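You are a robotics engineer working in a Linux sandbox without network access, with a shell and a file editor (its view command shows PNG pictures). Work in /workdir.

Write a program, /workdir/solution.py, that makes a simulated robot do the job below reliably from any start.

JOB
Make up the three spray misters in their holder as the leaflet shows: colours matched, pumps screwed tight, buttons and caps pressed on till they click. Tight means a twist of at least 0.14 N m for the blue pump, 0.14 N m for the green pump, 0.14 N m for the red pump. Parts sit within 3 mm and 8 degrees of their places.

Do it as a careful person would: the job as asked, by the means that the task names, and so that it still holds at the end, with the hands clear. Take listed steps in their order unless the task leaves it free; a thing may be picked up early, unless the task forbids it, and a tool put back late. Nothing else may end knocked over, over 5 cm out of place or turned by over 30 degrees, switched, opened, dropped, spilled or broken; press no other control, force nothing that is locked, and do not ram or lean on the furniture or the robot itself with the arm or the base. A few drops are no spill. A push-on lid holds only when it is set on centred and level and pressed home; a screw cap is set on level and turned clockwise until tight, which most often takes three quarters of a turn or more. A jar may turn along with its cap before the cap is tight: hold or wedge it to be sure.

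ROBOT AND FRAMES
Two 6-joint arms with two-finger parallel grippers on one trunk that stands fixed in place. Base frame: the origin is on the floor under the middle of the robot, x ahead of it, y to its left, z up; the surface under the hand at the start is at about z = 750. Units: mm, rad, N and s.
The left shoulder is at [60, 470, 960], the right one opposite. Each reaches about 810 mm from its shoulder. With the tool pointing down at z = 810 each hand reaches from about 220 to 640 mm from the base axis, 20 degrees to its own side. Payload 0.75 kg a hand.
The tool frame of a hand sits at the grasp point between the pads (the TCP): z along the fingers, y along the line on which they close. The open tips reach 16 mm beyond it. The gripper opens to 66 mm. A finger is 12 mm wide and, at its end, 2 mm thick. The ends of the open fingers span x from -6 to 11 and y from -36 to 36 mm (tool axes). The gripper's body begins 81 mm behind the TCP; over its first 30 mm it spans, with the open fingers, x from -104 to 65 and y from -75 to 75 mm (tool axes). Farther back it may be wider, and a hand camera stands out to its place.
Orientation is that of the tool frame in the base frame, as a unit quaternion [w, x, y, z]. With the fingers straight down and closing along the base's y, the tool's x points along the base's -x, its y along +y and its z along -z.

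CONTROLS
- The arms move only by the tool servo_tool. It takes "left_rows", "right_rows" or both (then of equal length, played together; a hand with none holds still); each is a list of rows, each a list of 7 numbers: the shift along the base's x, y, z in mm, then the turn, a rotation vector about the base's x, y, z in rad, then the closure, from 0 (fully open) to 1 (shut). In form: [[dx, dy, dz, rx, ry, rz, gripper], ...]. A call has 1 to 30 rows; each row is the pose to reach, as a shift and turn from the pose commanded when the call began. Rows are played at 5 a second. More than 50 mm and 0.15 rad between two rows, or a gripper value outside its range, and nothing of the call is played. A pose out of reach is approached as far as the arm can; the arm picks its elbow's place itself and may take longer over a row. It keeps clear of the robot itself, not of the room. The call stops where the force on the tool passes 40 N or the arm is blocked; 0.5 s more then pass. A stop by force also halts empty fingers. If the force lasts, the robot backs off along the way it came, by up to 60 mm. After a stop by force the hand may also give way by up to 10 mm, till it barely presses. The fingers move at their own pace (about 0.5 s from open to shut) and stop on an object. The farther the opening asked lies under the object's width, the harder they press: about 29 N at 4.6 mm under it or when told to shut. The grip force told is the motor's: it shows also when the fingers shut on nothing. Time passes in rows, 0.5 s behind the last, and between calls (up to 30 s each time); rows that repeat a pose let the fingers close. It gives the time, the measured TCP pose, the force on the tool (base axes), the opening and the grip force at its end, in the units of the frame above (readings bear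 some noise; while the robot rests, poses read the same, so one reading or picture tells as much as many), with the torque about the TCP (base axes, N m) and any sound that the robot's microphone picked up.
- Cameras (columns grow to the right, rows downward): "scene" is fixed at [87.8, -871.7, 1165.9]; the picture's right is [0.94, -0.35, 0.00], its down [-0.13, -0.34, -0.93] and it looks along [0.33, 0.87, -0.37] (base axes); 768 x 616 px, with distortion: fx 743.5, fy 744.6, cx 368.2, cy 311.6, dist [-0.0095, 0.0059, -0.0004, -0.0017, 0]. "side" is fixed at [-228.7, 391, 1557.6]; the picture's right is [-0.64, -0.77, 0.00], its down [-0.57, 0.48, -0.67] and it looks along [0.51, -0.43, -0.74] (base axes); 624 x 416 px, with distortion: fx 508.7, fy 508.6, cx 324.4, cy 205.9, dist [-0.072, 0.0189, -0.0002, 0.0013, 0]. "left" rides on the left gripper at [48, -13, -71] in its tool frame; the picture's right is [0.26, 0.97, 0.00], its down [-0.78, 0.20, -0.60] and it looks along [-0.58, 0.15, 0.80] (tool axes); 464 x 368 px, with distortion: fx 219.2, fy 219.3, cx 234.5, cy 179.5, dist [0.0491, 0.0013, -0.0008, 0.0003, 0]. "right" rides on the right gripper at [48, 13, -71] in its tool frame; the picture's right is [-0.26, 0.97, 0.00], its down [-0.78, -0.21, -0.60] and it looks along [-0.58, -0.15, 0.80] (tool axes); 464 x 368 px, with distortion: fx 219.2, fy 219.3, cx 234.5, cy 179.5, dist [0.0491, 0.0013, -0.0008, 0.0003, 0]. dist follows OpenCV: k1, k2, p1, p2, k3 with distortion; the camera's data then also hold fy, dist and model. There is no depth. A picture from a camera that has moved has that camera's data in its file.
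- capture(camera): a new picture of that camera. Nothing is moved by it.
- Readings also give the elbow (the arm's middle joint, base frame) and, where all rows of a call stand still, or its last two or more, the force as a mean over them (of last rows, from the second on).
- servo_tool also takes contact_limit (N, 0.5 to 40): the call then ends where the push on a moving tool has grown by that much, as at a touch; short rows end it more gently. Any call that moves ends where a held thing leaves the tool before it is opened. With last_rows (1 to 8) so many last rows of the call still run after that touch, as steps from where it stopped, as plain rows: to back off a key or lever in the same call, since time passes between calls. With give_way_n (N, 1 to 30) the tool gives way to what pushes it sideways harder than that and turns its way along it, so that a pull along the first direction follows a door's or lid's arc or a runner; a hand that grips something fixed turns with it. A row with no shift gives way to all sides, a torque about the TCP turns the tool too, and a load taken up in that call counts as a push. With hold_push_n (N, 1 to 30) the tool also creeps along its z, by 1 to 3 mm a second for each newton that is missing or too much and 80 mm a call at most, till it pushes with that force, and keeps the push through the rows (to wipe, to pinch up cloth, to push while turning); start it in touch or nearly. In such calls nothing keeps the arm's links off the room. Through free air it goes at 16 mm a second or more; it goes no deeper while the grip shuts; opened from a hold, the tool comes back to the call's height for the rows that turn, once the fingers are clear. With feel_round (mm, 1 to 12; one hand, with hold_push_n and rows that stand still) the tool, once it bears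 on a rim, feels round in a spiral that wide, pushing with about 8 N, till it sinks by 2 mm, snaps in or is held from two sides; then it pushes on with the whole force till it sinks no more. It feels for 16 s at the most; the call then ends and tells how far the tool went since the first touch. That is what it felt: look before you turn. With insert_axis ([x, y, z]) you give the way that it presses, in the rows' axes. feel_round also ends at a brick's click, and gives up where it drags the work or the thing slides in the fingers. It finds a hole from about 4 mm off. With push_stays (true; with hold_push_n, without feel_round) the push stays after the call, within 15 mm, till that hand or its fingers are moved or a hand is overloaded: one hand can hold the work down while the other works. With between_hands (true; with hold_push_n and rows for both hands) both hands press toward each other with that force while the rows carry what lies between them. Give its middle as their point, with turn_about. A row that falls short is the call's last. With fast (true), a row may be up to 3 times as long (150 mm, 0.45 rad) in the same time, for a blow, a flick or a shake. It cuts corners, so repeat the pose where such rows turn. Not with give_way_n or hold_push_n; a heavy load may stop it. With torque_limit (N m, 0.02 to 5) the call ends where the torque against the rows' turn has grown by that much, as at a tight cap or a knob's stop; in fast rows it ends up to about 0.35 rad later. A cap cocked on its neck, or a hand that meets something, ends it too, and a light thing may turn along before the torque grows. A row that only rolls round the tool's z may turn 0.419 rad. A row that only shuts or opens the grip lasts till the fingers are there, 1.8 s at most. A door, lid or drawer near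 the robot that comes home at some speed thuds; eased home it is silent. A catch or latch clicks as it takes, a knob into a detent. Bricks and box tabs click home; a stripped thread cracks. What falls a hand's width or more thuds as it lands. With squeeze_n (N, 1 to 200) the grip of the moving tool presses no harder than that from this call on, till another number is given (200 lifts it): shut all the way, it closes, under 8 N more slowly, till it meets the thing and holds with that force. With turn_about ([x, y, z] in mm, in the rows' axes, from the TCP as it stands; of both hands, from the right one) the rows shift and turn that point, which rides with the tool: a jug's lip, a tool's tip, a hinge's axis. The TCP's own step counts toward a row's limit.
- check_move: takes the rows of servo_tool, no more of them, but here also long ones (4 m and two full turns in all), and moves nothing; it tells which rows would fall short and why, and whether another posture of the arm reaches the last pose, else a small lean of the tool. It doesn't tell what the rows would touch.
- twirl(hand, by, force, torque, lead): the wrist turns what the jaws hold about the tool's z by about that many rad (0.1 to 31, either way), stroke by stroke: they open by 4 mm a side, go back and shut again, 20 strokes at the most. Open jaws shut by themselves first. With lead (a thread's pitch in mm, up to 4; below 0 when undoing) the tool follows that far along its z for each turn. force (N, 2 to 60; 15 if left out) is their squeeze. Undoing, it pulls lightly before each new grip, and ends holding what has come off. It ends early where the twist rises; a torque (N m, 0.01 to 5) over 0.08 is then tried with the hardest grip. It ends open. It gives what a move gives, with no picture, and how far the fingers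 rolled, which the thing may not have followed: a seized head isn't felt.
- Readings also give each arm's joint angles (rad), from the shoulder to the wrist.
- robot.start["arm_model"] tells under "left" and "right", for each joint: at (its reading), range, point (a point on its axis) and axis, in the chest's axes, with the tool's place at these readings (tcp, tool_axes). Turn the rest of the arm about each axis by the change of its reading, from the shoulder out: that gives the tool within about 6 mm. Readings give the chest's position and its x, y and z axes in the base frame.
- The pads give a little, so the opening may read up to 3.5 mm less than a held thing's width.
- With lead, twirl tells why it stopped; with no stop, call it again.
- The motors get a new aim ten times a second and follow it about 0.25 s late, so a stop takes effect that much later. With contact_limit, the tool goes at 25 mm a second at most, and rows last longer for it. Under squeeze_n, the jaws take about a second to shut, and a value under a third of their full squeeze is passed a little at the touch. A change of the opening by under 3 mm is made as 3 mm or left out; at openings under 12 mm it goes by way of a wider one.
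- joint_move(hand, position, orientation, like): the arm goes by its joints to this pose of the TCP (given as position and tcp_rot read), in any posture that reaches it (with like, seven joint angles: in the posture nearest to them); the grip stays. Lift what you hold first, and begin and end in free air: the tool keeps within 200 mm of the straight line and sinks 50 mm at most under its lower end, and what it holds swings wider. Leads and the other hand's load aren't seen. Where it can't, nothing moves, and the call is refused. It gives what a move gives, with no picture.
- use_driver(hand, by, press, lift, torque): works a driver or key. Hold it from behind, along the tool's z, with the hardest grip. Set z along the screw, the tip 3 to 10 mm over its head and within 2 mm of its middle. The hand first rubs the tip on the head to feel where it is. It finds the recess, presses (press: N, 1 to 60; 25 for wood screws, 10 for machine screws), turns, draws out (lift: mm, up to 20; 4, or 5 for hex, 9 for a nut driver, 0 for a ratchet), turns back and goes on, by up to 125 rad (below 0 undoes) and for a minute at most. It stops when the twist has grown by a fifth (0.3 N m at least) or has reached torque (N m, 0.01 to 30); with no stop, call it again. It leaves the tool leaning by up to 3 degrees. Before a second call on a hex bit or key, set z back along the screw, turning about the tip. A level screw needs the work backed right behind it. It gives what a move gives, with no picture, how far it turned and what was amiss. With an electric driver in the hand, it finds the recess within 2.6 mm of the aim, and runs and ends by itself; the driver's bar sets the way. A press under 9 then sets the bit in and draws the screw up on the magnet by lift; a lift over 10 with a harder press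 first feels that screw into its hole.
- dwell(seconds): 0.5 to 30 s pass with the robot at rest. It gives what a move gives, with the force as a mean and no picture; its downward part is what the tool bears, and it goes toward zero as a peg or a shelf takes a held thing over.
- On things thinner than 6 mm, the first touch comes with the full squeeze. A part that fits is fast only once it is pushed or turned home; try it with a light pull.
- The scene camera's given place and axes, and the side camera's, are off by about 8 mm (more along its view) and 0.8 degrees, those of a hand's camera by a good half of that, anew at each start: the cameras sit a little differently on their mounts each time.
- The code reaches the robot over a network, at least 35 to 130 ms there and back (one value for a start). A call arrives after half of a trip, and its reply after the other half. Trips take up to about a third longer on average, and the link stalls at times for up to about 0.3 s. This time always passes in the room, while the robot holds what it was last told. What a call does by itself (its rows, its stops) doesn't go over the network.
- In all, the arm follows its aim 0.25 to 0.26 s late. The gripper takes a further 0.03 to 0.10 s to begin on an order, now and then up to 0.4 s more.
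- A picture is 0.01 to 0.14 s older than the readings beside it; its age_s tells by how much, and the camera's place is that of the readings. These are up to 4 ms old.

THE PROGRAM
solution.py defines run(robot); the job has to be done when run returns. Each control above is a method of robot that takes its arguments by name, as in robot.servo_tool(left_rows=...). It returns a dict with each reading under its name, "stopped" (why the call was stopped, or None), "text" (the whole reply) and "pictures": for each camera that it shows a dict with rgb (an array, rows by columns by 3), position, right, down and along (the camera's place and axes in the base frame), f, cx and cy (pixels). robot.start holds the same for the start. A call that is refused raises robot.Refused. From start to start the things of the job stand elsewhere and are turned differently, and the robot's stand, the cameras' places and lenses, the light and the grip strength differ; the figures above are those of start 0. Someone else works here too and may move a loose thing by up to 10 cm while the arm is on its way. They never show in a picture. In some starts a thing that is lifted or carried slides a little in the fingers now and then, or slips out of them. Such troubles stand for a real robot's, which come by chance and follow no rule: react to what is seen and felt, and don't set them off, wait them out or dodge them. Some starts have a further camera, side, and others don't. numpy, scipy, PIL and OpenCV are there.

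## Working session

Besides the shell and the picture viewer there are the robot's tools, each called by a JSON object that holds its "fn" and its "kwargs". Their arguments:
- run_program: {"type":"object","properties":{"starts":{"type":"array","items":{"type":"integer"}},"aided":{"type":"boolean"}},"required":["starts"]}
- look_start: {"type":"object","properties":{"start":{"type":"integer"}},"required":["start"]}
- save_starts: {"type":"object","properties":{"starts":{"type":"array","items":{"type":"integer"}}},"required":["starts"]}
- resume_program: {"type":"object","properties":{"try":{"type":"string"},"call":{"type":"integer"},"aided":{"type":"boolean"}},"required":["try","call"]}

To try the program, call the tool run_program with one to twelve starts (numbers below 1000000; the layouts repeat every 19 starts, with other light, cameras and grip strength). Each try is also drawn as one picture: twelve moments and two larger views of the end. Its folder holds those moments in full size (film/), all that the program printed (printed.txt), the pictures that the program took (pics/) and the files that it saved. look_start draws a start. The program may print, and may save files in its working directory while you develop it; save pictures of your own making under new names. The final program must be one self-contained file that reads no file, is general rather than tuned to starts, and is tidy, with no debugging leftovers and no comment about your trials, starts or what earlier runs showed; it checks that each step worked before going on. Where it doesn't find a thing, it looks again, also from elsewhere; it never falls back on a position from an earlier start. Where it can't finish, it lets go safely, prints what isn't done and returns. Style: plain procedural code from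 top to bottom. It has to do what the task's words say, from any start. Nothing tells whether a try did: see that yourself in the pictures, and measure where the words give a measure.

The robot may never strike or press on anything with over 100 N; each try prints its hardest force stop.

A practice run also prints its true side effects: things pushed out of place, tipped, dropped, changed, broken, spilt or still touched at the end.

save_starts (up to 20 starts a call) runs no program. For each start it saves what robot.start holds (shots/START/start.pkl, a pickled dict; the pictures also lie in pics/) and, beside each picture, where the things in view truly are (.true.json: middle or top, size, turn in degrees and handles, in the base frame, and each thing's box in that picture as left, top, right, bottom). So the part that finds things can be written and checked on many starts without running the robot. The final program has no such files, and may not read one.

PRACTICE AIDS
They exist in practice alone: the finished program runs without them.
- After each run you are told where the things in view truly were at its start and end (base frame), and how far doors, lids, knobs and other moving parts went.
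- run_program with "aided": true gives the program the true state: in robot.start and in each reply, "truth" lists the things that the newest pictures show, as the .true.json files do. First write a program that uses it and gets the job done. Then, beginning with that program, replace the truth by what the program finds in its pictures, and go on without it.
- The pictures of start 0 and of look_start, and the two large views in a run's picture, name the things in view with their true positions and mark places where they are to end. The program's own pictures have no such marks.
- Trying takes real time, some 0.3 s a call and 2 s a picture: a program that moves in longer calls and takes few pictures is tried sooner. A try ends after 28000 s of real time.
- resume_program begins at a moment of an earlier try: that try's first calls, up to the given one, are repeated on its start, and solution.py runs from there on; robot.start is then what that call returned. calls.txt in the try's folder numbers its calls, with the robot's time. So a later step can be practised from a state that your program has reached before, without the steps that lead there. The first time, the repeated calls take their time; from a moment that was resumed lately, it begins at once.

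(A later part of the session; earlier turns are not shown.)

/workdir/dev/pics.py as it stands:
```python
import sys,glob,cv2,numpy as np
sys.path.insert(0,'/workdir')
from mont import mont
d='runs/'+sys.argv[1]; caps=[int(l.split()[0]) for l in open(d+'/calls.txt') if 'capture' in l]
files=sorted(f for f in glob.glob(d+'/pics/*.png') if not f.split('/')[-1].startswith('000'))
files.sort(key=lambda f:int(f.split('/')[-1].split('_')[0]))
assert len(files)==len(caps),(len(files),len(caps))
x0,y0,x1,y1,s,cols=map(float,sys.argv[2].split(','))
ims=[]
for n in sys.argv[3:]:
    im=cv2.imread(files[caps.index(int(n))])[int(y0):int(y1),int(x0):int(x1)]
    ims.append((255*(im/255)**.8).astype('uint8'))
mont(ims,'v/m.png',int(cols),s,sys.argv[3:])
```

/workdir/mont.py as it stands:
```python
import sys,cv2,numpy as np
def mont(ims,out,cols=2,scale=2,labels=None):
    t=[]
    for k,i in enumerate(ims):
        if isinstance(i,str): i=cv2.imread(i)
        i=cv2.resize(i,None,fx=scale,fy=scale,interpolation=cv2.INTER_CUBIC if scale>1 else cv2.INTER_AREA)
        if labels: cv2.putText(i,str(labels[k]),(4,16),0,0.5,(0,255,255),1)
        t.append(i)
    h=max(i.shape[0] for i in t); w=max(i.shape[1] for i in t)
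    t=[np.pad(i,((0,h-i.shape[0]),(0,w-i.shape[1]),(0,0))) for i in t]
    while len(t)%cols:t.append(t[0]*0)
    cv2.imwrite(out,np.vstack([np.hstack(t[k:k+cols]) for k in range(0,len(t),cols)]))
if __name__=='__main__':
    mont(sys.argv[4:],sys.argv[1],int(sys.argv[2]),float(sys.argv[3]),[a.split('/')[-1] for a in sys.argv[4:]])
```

```bash
cd /workdir; awk '/CHECKPOINT button/{f=1} f' runs/042_start118/log.txt | grep "CHECKPOINT\|plan\|GATE\|LOWERED\|PRESSED\|SOUND\|SETBACK\|TRUTH\|PIVOT\|SEATED\|STOPPED" | cut -c1-170 | head -120
```

```text
[944] CHECKPOINT button0
[944] plan but 0 right [33.1  0. ]
[978] GATE but 8.4 miss [-0.2  0.5 -8.4] bias [-0.1  0.1 -0.1]
[984] LOWERED but 1.5 [0.4 0.1 2.2] [0. 0.] 2.1 0.3
[985] SOUND ['heard: snap']
[985] PRESSED -0.4 [1.7 4.2 6.5]
[989] SEATED but 0.2 0.2 ([286.0, 9.0, 905.0], -65.0, 0, [898.0, 913.0])
[989] CHECKPOINT button2
[989] plan but 2 right [25.5  0. ]
[1018] GATE but 5.8 miss [ 1.2  0.1 -5.8] bias [-0.4  0.1  0.3]
[1024] LOWERED but 1.4 [0.5 1.2 2.5] [0. 0.] 2.4 1.2
[1025] SOUND ['heard: snap']
[1025] PRESSED 0.1 [ 4.2  3.  10.7]
[1029] SEATED but 0.6 1.2 ([434.0, -126.0, 905.0], -86.0, 0, [898.0, 913.0])
[1029] CHECKPOINT button1
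[1029] plan but 1 right [16.4  0. ]
[1050] PIVOT but 0.6 0.739753607668978 [ -6.2  -0.    0.6  -0.3 -25.3  -0.6]
[1059] GATE but 6.8 miss [-0.1 -0.4 -6.8]
[1060] PIVOT but 0.5 0.5623893823094013 [ 3.  -0.3 -5.8 -0.1  5.3  0. ]
[1073] LOWERED but 2.4 [ 6.9  6.6 10.5] [0. 0.] 0.7 1.3
[1090] PRESSED -8.2 [ 5.4  3.3 23.1]
[1100] PIVOT but 0.26666666666666666 0.5483515538997987 [ 0.4 -0.2 -1.8 -0.1 -4.1  0.6]
[1105] PIVOT but 0.5 0.526696171416238 [ 3.8  0.2  8.6  0.3 20.3  0.2]
[1108] LOWERED but 8.4 [-8.1 -8.  -1.8] [0. 0.] 4.1 3.6
[1119] GATE but 6.9 miss [ 0.  -0.2 -6.9]
[1125] LOWERED but 1.1 [7.1 6.5 1.6] [0.9 0. ] 1.0 0.7
[1130] PRESSED -8.6 [7.9 8.  1.6]
[1150] SETBACK green button it does not go onto its seat
[1154] plan but 1 right [16.2  0. ]
[1179] GATE but 7.8 miss [ 1.1 -0.4 -7.8]
[1182] LOWERED but 7.8 [1.2 2.  8.7] [0. 0.] 3.2 0.4
[1190] GATE but 8.2 miss [ 0.5 -1.1 -8.2]
[1198] LOWERED but 7.6 [3.3 6.1 9.5] [0. 0.] 1.7 0.8
[1213] GATE but 8.6 miss [ 0.  -0.5 -8.6]
[1217] LOWERED but 7.8 [3.5 5.1 9.5] [0.9 0. ] 1.0 1.2
[1229] GATE but 7.9 miss [ 0.6  0.  -7.9]
[1235] LOWERED but 8.3 [3.7 4.7 8.1] [-0.9  0. ] 0.2 1.0
[1252] GATE but 8.0 miss [-0.9  0.  -8. ]
[1254] LOWERED but 7.8 [3.  4.1 9. ] [0.  0.8] 4.0 1.4
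[1265] PIVOT but 0.6875 0.7182522203923062 [ -5.2  -0.   -2.3   0.2 -27.4   0.4]
[1266] GATE but 7.9 miss [ -1.7   0.4 -10.6]
[1270] LOWERED but 10.7 [4.  5.8 9.8] [ 0.  -0.8] 2.6 1.3
[1287] SETBACK green button it does not go onto its seat
[1289] plan but 1 right [16.2  0. ]
[1316] GATE but 8.3 miss [-0.4  0.6 -8.3]
[1319] LOWERED but 8.1 [4.8 5.  9.3] [0. 0.] 3.2 0.9
[1324] PIVOT but 0.6428571428571429 0.7228824326424897 [ -2.    0.1  -2.3   1.1 -16.7   1.8]
[1335] LOWERED but 11.6 [ 4.2  5.3 11.7] [0. 0.] 0.4 2.4
[1347] LOWERED but 12.1 [4.7 7.  8.4] [0.9 0. ] 1.6 0.6
[1360] LOWERED but 12.7 [4.3 6.  9.2] [-0.9  0. ] 1.3 0.9
[1371] LOWERED but 13.1 [4.8 5.9 9.7] [0.  0.8] 0.3 1.2
[1380] LOWERED but 13.4 [4.1 7.  9.7] [ 0.  -0.8] 3.9 0.6
[1399] SETBACK green button it does not go onto its seat
[1401] plan but 1 right [16.2  0. ]
[1430] GATE but 8.4 miss [-1.3  0.5 -8.4]
[1432] LOWERED but 8.4 [ 3.6  3.7 10.8] [0. 0.] 2.4 1.2
[1445] GATE but 8.6 miss [-0.6  0.4 -8.6]
[1451] LOWERED but 8.6 [4.7 5.1 8.3] [0. 0.] 1.2 0.6
[1467] GATE but 8.5 miss [ 0.2  0.9 -8.5]
[1470] LOWERED but 8.3 [ 1.3  1.1 10.1] [0.9 0. ] 3.8 1.3
[1477] PIVOT but 0.6923076923076923 0.718809656645046 [ -5.3   0.1  -2.1   0.7 -29.1   1.7]
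[1483] GATE but 7.3 miss [  1.1  -0.4 -10.2]
[1489] LOWERED but 9.6 [4.7 4.6 9.6] [-0.9  0. ] -0.1 0.7
[1505] SETBACK green button it does not go onto its seat
[1507] plan but 1 right [16.2  0. ]
[1540] GATE but 8.7 miss [-1.1 -0.  -8.7]
[1542] LOWERED but 8.6 [2.8 4.4 9.4] [0. 0.] 2.9 1.1
[1571] GATE but 8.7 miss [ 0.1  0.3 -8.7]
[1573] LOWERED but 8.5 [ 3.   5.7 10.4] [0. 0.] 0.6 0.2
[1590] GATE but 8.3 miss [-0.5  0.3 -8.3]
[1593] LOWERED but 8.8 [ 2.6  4.  10.9] [0.9 0. ] 4.7 1.6
[1611] GATE but 8.6 miss [-0.1 -0.2 -8.6]
[1616] LOWERED but 8.5 [4.5 4.2 9.2] [-0.9  0. ] 1.4 0.8
[1633] GATE but 8.4 miss [-1.7  0.5 -8.4]
[1635] LOWERED but 8.4 [ 3.   4.6 10.4] [0.  0.8] 2.7 1.4
[1654] GATE but 8.4 miss [-0.6 -0.1 -8.4]
[1658] LOWERED but 8.4 [4.  3.8 9. ] [ 0.  -0.8] 1.3 0.9
[1664] PIVOT but 0.6666666666666666 0.6871681469282042 [ -2.9  -0.1  -1.1   0.5 -17.6   0.8]
[1675] LOWERED but 10.1 [ 4.4  4.4 10.1] [1.7 0. ] 2.9 1.6
[1690] LOWERED but 11.5 [ 5.8  5.8 10. ] [-1.7  0. ] 4.8 0.6
[1709] SETBACK green button it does not go onto its seat
[1711] plan but 1 right [16.1  0. ]
[1728] PIVOT but 0.5384615384615384 0.643374178334188 [-0.3  0.   3.8  0.1 -3.1  0. ]
[1732] PIVOT but 0.6 0.6476401224401703 [ 3.3  0.3 -3.7  0.4 15.3 -0.6]
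[1736] GATE but 8.6 miss [ 0.7  0.6 -8.5]
[1743] LOWERED but 8.1 [ 2.6  3.7 11.1] [0. 0.] 4.2 1.2
[1769] GATE but 8.8 miss [-0.4 -0.2 -8.8]
[1771] LOWERED but 8.6 [2.9 3.7 9.6] [0. 0.] 0.5 0.5
[1794] GATE but 9.4 miss [-0.6  0.1 -9.4]
[1795] LOWERED but 9.4 [ 2.1  3.4 10.5] [0.9 0. ] -0.2 0.5
[1820] GATE but 9.1 miss [-0.7  0.2 -9.1]
[1821] LOWERED but 9.2 [2.5 2.  9. ] [-0.9  0. ] 0.2 1.0
[1844] GATE but 9.9 miss [-0.   0.1 -9.9]
[1845] LOWERED but 9.7 [1.3 1.4 9.1] [0.  0.8] 0.1 1.3
[1864] GATE but 9.9 miss [-1.7 -0.  -9.9]
[1865] LOWERED but 10.0 [ 3.6  3.7 10.2] [ 0.  -0.8] 0.6 1.4
[1886] LOWERED but 10.2 [1.2 1.5 8.8] [1.7 0. ] 1.6 2.1
[1906] GATE but 9.9 miss [-2.   0.2 -9.9]
[1907] LOWERED but 9.7 [ 2.4  1.8 10.6] [-1.7  0. ] 2.0 2.0
[1914] STOPPED servo_tool stopped in row 7 (right hand): the held thing left the tool; the commanded pose is now the measured one | t: 2069.2 stopped in row 7 (right hand
[1914] SETBACK green button it has left the fingers
[1956] SETBACK green button it is not to be found
```

```bash
cd /workdir; awk '/CHECKPOINT button1/{f=1} f' runs/042_start118/log.txt | cut -c1-190 | head -175 | grep -v "step .* behind 0.0"; python dev/pics.py 042_start118 130,30,330,230,2.2,4 $(awk '/CHECKPOINT button1/{f=1} f' runs/042_start118/log.txt | grep "look r" | head -24 | tail -21 | head -12 | tr -d '[]' | awk '{print $1}')
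```

```text
[1029] CHECKPOINT button1
[1029] plan but 1 right [16.4  0. ]
[1031] look r [ 385.4 -377.1  825.8] but:0.97 cap:0.77 cap:0.62 cap:0.42 
[1035] look r [ 385.8 -376.5  800. ] but:1.00 cap:0.61 cap:0.55 
[1038]    step [  1.    0.3 -11.8] drop 3.5 went 2.4 behind 0.6 F [1. 0. 2.]
[1039]    step [-4.7 -0.9 -9.5] drop 2.8 went 3.0 behind 0.1 F [1.3 0.6 1.4]
[1040]    step [-0.7 -0.  -6.5] drop 1.9 went 1.5 behind 0.2 F [0.8 1.3 1.8]
[1041] look r [ 386.5 -374.8  781.6] but:0.79 cap:0.77 cap:0.59 
[1044]    step [ 0.4 -0.1 -0.7] drop 0.7 went -0.1 behind 0.6 F [1.1 0.2 2. ]
[1047] gap 13.6
[1048] look r [ 384.4 -374.8  774.7] but:0.93 cap:0.72 cap:0.52 gap 13.6 held p=[ 1.4 -0.   7.7] ax=[-0.7 -0. ]
[1050] PIVOT but 0.6 0.739753607668978 [ -6.2  -0.    0.6  -0.3 -25.3  -0.6]
[1050] look r [ 381.9 -375.5  800.8] but:0.78 cap:0.71 cap:0.59 gap 13.6 held p=[-2.5  0.9 15.2] ax=[25.3  2.9]
[1052] look r [380.4 -55.3 950.2] but:0.56 pumG:0.79 hol:0.98 gap 13.6 held p=[ 2.6  0.7 17.5] ax=[26.4  3.9]
[1054] look r [378.5 -57.  938.7] but:0.43 pumG:0.67 rinG:0.68 hol:0.98 gap 13.6 held p=[ 2.6  0.7 17.5] ax=[26.4  3.9]
[1055]    step [  0.3  -0.8 -14.1] drop 1.8 went 0.1 behind 1.4 F [8.3 9.2 0.6]
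[1056]    step [  0.   -0.6 -14. ] drop 1.8 went -0.0 behind 3.0 F [8.6 8.7 2.4]
[1057]    step [ -0.5   0.7 -14. ] drop 1.8 went 3.4 behind 1.1 F [8.3 8.3 0.6]
[1058] look r [379.8 -57.4 935.2] but:0.50 pumG:0.72 rinG:0.74 hol:0.99 gap 13.6 held p=[ 2.6  0.7 17.5] ax=[26.4  3.9]
[1059] GATE but 6.8 miss [-0.1 -0.4 -6.8]
[1060] PIVOT but 0.5 0.5623893823094013 [ 3.  -0.3 -5.8 -0.1  5.3  0. ]
[1060] look r [379.3 -57.1 931.3] but:0.44 pumG:0.71 rinG:0.72 hol:0.99 gap 13.6 held p=[ 4.6  0.4 11.3] ax=[21.6  3.8]
[1062]    step [  0.7  -0.6 -10.4] drop 2.8 went 1.1 behind 1.3 F [-1.5  0.2 -2.5]
[1063]    step [ 1.2 -0.3 -9.3] drop 2.5 went 0.2 behind 3.2 F [5.2 6.4 0.1]
[1064]    step [ 0.1 -0.2 -9.1] drop 2.4 went 0.4 behind 4.9 F [6.6 7.1 0.8]
[1065]    step [-1.  -0.  -8.7] drop 2.3 went 5.6 behind 1.2 F [9.5 8.8 0.3]
[1066]    step [ 0.7 -0.1 -3.1] drop 1.8 went 0.1 behind 2.6 F [7.7 7.1 1.7]
[1067]    step [ 0.2  0.  -3. ] drop 1.8 went 0.4 behind 3.7 F [8.5 9.8 3.1]
[1068]    step [-0.4  0.3 -2.5] drop 1.5 went -0.0 behind 5.0 F [8.7 7.5 5.2]
[1069]    step [-0.4  0.4 -2.5] drop 1.5 went -0.0 behind 6.3 F [8.9 8.3 5.8]
[1070]    step [ 0.4  0.  -2.6] drop 1.6 went 0.1 behind 7.6 F [7.8 7.9 6.9]
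[1071]    step [ 0.1 -0.  -2.5] drop 1.5 went 0.0 behind 8.8 F [6.1 4.7 5.1]
[1072]    step [-0.3 -0.1 -2.5] drop 1.5 went 0.0 behind 10.1 F [0.9 1.  3.3]
[1073]    step [-0.3  0.1 -2.5] drop 1.5 went 0.1 behind 11.2 F [ 6.9  6.6 10.5]
[1073] LOWERED but 2.4 [ 6.9  6.6 10.5] [0. 0.] 0.7 1.3
[1074]    step [-1.3  0.2 -2.4] drop 2.0 went 0.1 behind 1.6 F [ 7.2  6.6 11.1]
[1075]    step [-0.5  0.1 -2.3] drop 2.0 went 0.4 behind 2.9 F [ 6.2  5.9 11. ]
[1076]    step [-1.2  0.8 -1.9] drop 2.0 went 1.6 behind 3.0 F [ 6.5  6.  10.6]
[1077]    step [-0.   1.  -0.3] drop 2.0 went 0.0 behind 4.6 F [ 3.8  4.  12.2]
[1078]    step [-0.6  1.  -0.2] drop 2.0 went 0.1 behind 6.2 F [ 5.8  4.7 13.4]
[1079]    step [-0.4  0.8 -0.1] drop 2.0 went 0.1 behind 7.8 F [ 6.4  4.4 13.8]
[1080]    step [-0.4  0.8  0. ] drop 2.0 went 0.1 behind 9.3 F [ 2.4  0.8 12.1]
[1081]    step [-0.7  0.5  0.2] drop 2.0 went 0.5 behind 10.5 F [ 4.1  2.7 15.9]
[1082]    step [-1.1  0.5  0.7] drop 2.0 went 0.9 behind 11.3 F [ 6.5  3.8 17.4]
[1083]    step [-0.9  0.3  1.6] drop 1.9 went 0.3 behind 12.6 F [ 5.1  4.1 18.8]
[1084]    step [-1.   0.3  1.9] drop 1.8 went 0.2 behind 14.0 F [ 4.5  2.6 19. ]
[1085]    step [-1.3  0.4  2.1] drop 1.8 went 0.2 behind 15.3 F [ 6.   2.6 19.9]
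[1086]    step [-1.   0.4  2.3] drop 1.8 went 0.3 behind 16.6 F [ 5.4  3.9 20.9]
[1087]    step [-1.   0.4  2.6] drop 1.8 went 1.1 behind 17.0 F [ 5.5  3.6 21.2]
[1088]    step [-0.1  0.1  3.7] drop 1.8 went 0.3 behind 18.2 F [ 4.6  0.7 20.9]
[1089]    step [-0.4  0.   4. ] drop 1.8 went 1.4 behind 18.3 F [ 4.3  2.1 21.2]
[1090]    step [-0.6  0.   5.4] drop 1.8 went 2.8 behind 17.1 F [ 5.4  3.3 23.1]
[1090] PRESSED -8.2 [ 5.4  3.3 23.1]
[1100] PIVOT but 0.26666666666666666 0.5483515538997987 [ 0.4 -0.2 -1.8 -0.1 -4.1  0.6]
[1100] look r [373.4 -61.2 943.4] but:0.50 hol:0.90 gap 12.8 held p=[5.8 0.2 9.8] ax=[25.3  3.9]
[1101]    step [  5.3  -0.5 -26.2] drop 5.5 went -6.8 behind 4.6 F [-5.3 -5.5 -2.6]
[1102]    step [  0.5  -0.2 -33. ] drop 6.0 went 3.7 behind 6.1 F [-8.4 -7.2 -2.2]
[1103]    step [  0.4   0.4 -29.3] drop 6.0 went 4.3 behind 6.9 F [1.3 1.7 1.7]
[1104]    step [ -1.2  -0.5 -25.1] drop 5.1 went 7.5 behind 3.7 F [-8.1 -7.9 -1.8]
[1105] PIVOT but 0.5 0.526696171416238 [ 3.8  0.2  8.6  0.3 20.3  0.2]
[1105] look r [378.  -57.4 934.1] but:0.53 pumG:0.80 hol:0.96 gap 12.8 held p=[ 5.3  0.6 17.2] ax=[5.8 4.3]
[1106]    step [ 2.9 -3.8 -9.5] drop 1.5 went 0.7 behind 4.3 F [-8.  -8.1 -0.8]
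[1107] look r [381.2 -57.4 933.4] but:0.50 pumG:0.75 rinG:0.75 hol:0.97 gap 12.8 held p=[ 5.3  0.6 17.2] ax=[5.8 4.3]
[1108]    step [ 1.  -1.4 -8.8] drop 0.8 went 0.3 behind 4.6 F [-8.1 -8.  -1.8]
[1108] LOWERED but 8.4 [-8.1 -8.  -1.8] [0. 0.] 4.1 3.6
[1114] look r [382.5 -57.4 946. ] but:0.47 pumG:0.94 rinG:0.70 hol:0.95 gap 12.8 held p=[ 5.3  0.6 17.2] ax=[5.8 4.3]
[1115]    step [  2.8  -3.  -23.5] drop 4.7 went -4.3 behind 4.0 F [-8.4 -7.5 -1.3]
[1117] look r [385.  -58.1 934. ] but:0.21 pumG:1.00 rinG:1.00 hol:0.95 gap 12.8 held p=[ 5.3  0.6 17.2] ax=[5.8 4.3]
[1118]    step [  0.5   0.5 -10.4] drop 1.8 went 1.2 behind 0.3 F [ 6.5  6.1 -0.2]
[1119] GATE but 6.9 miss [ 0.  -0.2 -6.9]
[1120] look r [384.8 -57.6 930.5] but:0.26 pumG:1.00 rinG:1.00 hol:0.95 gap 12.8 held p=[ 5.3  0.6 17.2] ax=[5.8 4.3]
[1123]    step [ 1.  -0.1 -3.1] drop 1.8 went -0.4 behind 1.5 F [-2.6 -1.2 -3.4]
[1124]    step [ 0.3 -0.1 -3.5] drop 1.8 went 0.2 behind 2.9 F [ 1.2  1.  -0.5]
[1125]    step [-0.4  0.2 -3.3] drop 1.8 went 2.2 behind 2.2 F [7.1 6.5 1.6]
[1125] LOWERED but 1.1 [7.1 6.5 1.6] [0.9 0. ] 1.0 0.7
[1127]    step [-0.1  0.2  1.7] drop 1.9 went 0.3 behind 1.3 F [7.  7.7 1. ]
[1129]    step [ 0.  -0.5  5.3] drop 1.8 went 0.1 behind 1.4 F [4.9 5.2 0.5]
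[1130] PRESSED -8.6 [7.9 8.  1.6]
[1134] look r [385.3 -57.1 953.9] but:0.37 pumG:1.00 hol:0.97 rinG:1.00 gap 12.8 held p=[ 5.3  0.6 17.2] ax=[5.8 4.3]
[1136] look r [ 384.  -379.   827.1] but:0.50 cap:0.92 cap:0.70 cap:0.57 gap 12.8 held p=[ 5.3  0.6 17.2] ax=[5.8 4.3]
[1142]    step [ -1.8   0.2 -12.3] drop 3.6 went 1.4 behind 1.6 F [-0.3 -0.4  2.1]
[1143]    step [ -3.3   0.4 -10.9] drop 3.1 went 2.8 behind 1.4 F [0.3 0.3 2. ]
[1144]    step [-2.7  0.2 -8.1] drop 2.3 went 2.5 behind 0.8 F [ 1.2 -0.5  1.4]
[1145]    step [-0.4 -0.4 -5.5] drop 1.8 went 2.0 behind 0.3 F [0.6 0.  1.5]
[1147]    step [-0.2 -0.3 -1.2] drop 0.7 went 0.3 behind 0.3 F [1.1 0.7 2.2]
[1150] look r [ 367.  -381.   813.1] but:0.71 cap:0.88 cap:0.65 cap:0.54 
[1150] SETBACK green button it does not go onto its seat
[1154] look r [ 346.3 -385.1  960.5] cap:0.76 cap:0.72 but:0.71 cap:0.88 
[1154] plan but 1 right [16.2  0. ]
[1156] look r [ 386.3 -377.8  821.8] but:0.59 cap:0.60 cap:0.66 
[1159] look r [ 389.9 -374.2  803.2] but:0.50 cap:0.54 
[1164] look r [ 388.5 -373.   783.3] but:0.47 cap:0.67 
[1169] gap 12.8
[1170] look r [ 391.7 -372.6  777.4] but:0.79 gap 12.8 held p=[4.9 0.6 9.6] ax=[-0.2  0.1]
[1172] look r [ 384.7 -374.1  798.8] but:0.80 cap:0.83 cap:0.66 gap 12.8 held p=[5.  0.7 9.5] ax=[-0.3  0.1]
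[1174] look r [365.3 -55.9 938.7] but:0.73 pumG:0.66 botG:0.88 rinG:1.00 hol:0.95 gap 12.8 held p=[5.1 0.7 9.4] ax=[-0.4  0. ]
[1175] look r [365.3 -55.9 938.7] but:0.73 pumG:0.66 botG:0.91 rinG:1.00 hol:0.96 gap 12.8 held p=[5.1 0.7 9.4] ax=[-0.5  0. ]
[1178] look r [361.5 -56.3 929.6] but:0.80 pumG:0.47 botG:0.91 rinG:0.96 hol:0.93 gap 12.8 held p=[5.1 0.7 9.4] ax=[-0.5 -0. ]
[1179] GATE but 7.8 miss [ 1.1 -0.4 -7.8]
[1180] look r [361.2 -56.7 927.3] but:0.80 pumG:0.53 botG:0.97 rinG:0.96 hol:0.92 gap 12.8 held p=[5.1 0.7 9.4] ax=[-0.6 -0. ]
[1181]    step [ 1.  -0.3 -7.8] drop 2.1 went 0.0 behind 1.7 F [2.6 2.5 5.8]
[1182]    step [ 0.3 -0.2 -7.8] drop 2.0 went -0.0 behind 3.4 F [1.2 2.  8.7]
[1182] LOWERED but 7.8 [1.2 2.  8.7] [0. 0.] 3.2 0.4
[1187] look r [362.2 -55.5 940.8] but:0.73 pumG:0.65 botG:0.91 rinG:0.96 hol:0.96 gap 12.8 held p=[5.2 0.8 9.4] ax=[-0.6 -0.1]
[1188]    step [ -0.2  -0.3 -21.3] drop 4.0 went -0.2 behind 3.4 F [1.6 2.  0.2]
[1190] look r [361.1 -55.7 927.8] but:0.80 pumG:0.47 botG:0.94 rinG:0.92 hol:0.93 gap 12.8 held p=[5.2 0.8 9.5] ax=[-0.7 -0.1]
[1190] GATE but 8.2 miss [ 0.5 -1.1 -8.2]
[1191] look r [361.1 -55.7 927.7] but:0.80 pumG:0.47 botG:0.94 rinG:1.00 hol:0.93 gap 12.8 held p=[5.2 0.8 9.5] ax=[-0.8 -0.1]
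[1192]    step [ 0.6 -1.1 -8.1] drop 2.1 went 0.5 behind 1.3 F [4.6 8.6 1.8]
[1193]    step [ 0.1 -1.  -7.6] drop 2.0 went 0.0 behind 3.0 F [5.  8.4 2.5]
[1194]    step [ 0.  -0.8 -7.6] drop 2.0 went -0.2 behind 4.7 F [5.3 8.2 3.9]
[1195]    step [-0.6 -0.4 -7.8] drop 2.0 went 0.1 behind 6.3 F [4.2 7.  3.8]
[1196]    step [-0.1 -0.4 -7.7] drop 2.0 went -0.1 behind 8.0 F [3.6 6.3 5.3]
[1197]    step [-0.8  0.  -7.7] drop 2.0 went 0.0 behind 9.7 F [3.4 5.9 6.8]
[1198]    step [-1.1 -0.  -7.7] drop 2.0 went 0.1 behind 11.3 F [3.3 6.1 9.5]
[1198] LOWERED but 7.6 [3.3 6.1 9.5] [0. 0.] 1.7 0.8
[1204] look r [362.6 -57.4 940.5] but:0.73 pumG:0.67 botG:0.91 rinG:0.96 hol:0.97 gap 12.8 held p=[5.3 0.8 9.5] ax=[-0.8 -0.1]
[1205] look r [362.6 -57.4 940.5] but:0.80 pumG:0.65 botG:0.91 rinG:0.96 hol:0.97 gap 12.8 held p=[5.4 0.7 9.4] ax=[-0.8 -0.1]
[1206]    step [  2.3   0.3 -20.9] drop 3.9 went -0.1 behind 3.3 F [-3.  -3.7 -1.7]
[1207]    step [  2.  -0. -21.] drop 3.9 went 0.3 behind 6.3 F [1.4 1.1 1. ]
[1209] look r [363.3 -56.1 930.8] but:0.80 pumG:0.56 botG:0.94 rinG:0.96 hol:0.92 gap 12.8 held p=[5.4 0.7 9.4] ax=[-0.9 -0.1]
[1211]    step [ 0.4 -0.  -9.4] drop 1.4 went 0.8 behind 0.4 F [1.8 2.3 0.9]
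[1212]    step [ 0.2  0.3 -8.6] drop 0.6 went -0.1 behind 0.9 F [3.  3.6 0.2]
[1213]    step [ 0.2 -0.5 -8.7] drop 0.7 went 0.1 behind 1.4 F [1.4 0.8 1.3]
[1213] GATE but 8.6 miss [ 0.  -0.5 -8.6]
[1214] look r [362.9 -55.5 928.3] but:0.80 pumG:0.47 botG:0.94 rinG:0.88 hol:0.92 gap 12.8 held p=[5.4 0.7 9.4] ax=[-1.  -0.1]
[1215]    step [ 0.2 -0.5 -8.6] drop 2.3 went 0.7 behind 1.2 F [2. 4. 4.]
[1216]    step [-0.5 -0.2 -7.9] drop 2.1 went -0.0 behind 3.0 F [2.2 4.7 7. ]
[1217]    step [-1.  -0.2 -7.9] drop 2.1 went 0.1 behind 4.6 F [3.5 5.1 9.5]
[1217] LOWERED but 7.8 [3.5 5.1 9.5] [0.9 0. ] 1.0 1.2
[1222] look r [363.9 -55.2 939.7] but:0.73 pumG:0.65 botG:0.91 rinG:0.96 hol:0.97 gap 12.8 held p=[5.3 0.7 9.3] ax=[-1.  -0.1]
[1223] look r [363.9 -55.2 939.7] but:0.73 pumG:0.65 botG:0.91 rinG:0.96 hol:0.97 gap 12.8 held p=[5.4 0.7 9.2] ax=[-1.1 -0.1]
[1224]    step [ -2.4   0.1 -20.2] drop 3.6 went 1.7 behind 1.4 F [4.7 5.2 0.3]
[1226] look r [362.6 -56.9 931.3] but:0.87 pumG:0.61 botG:0.91 rinG:1.00 hol:0.94 gap 12.8 held p=[5.4 0.7 9.3] ax=[-1.2 -0.1]
```

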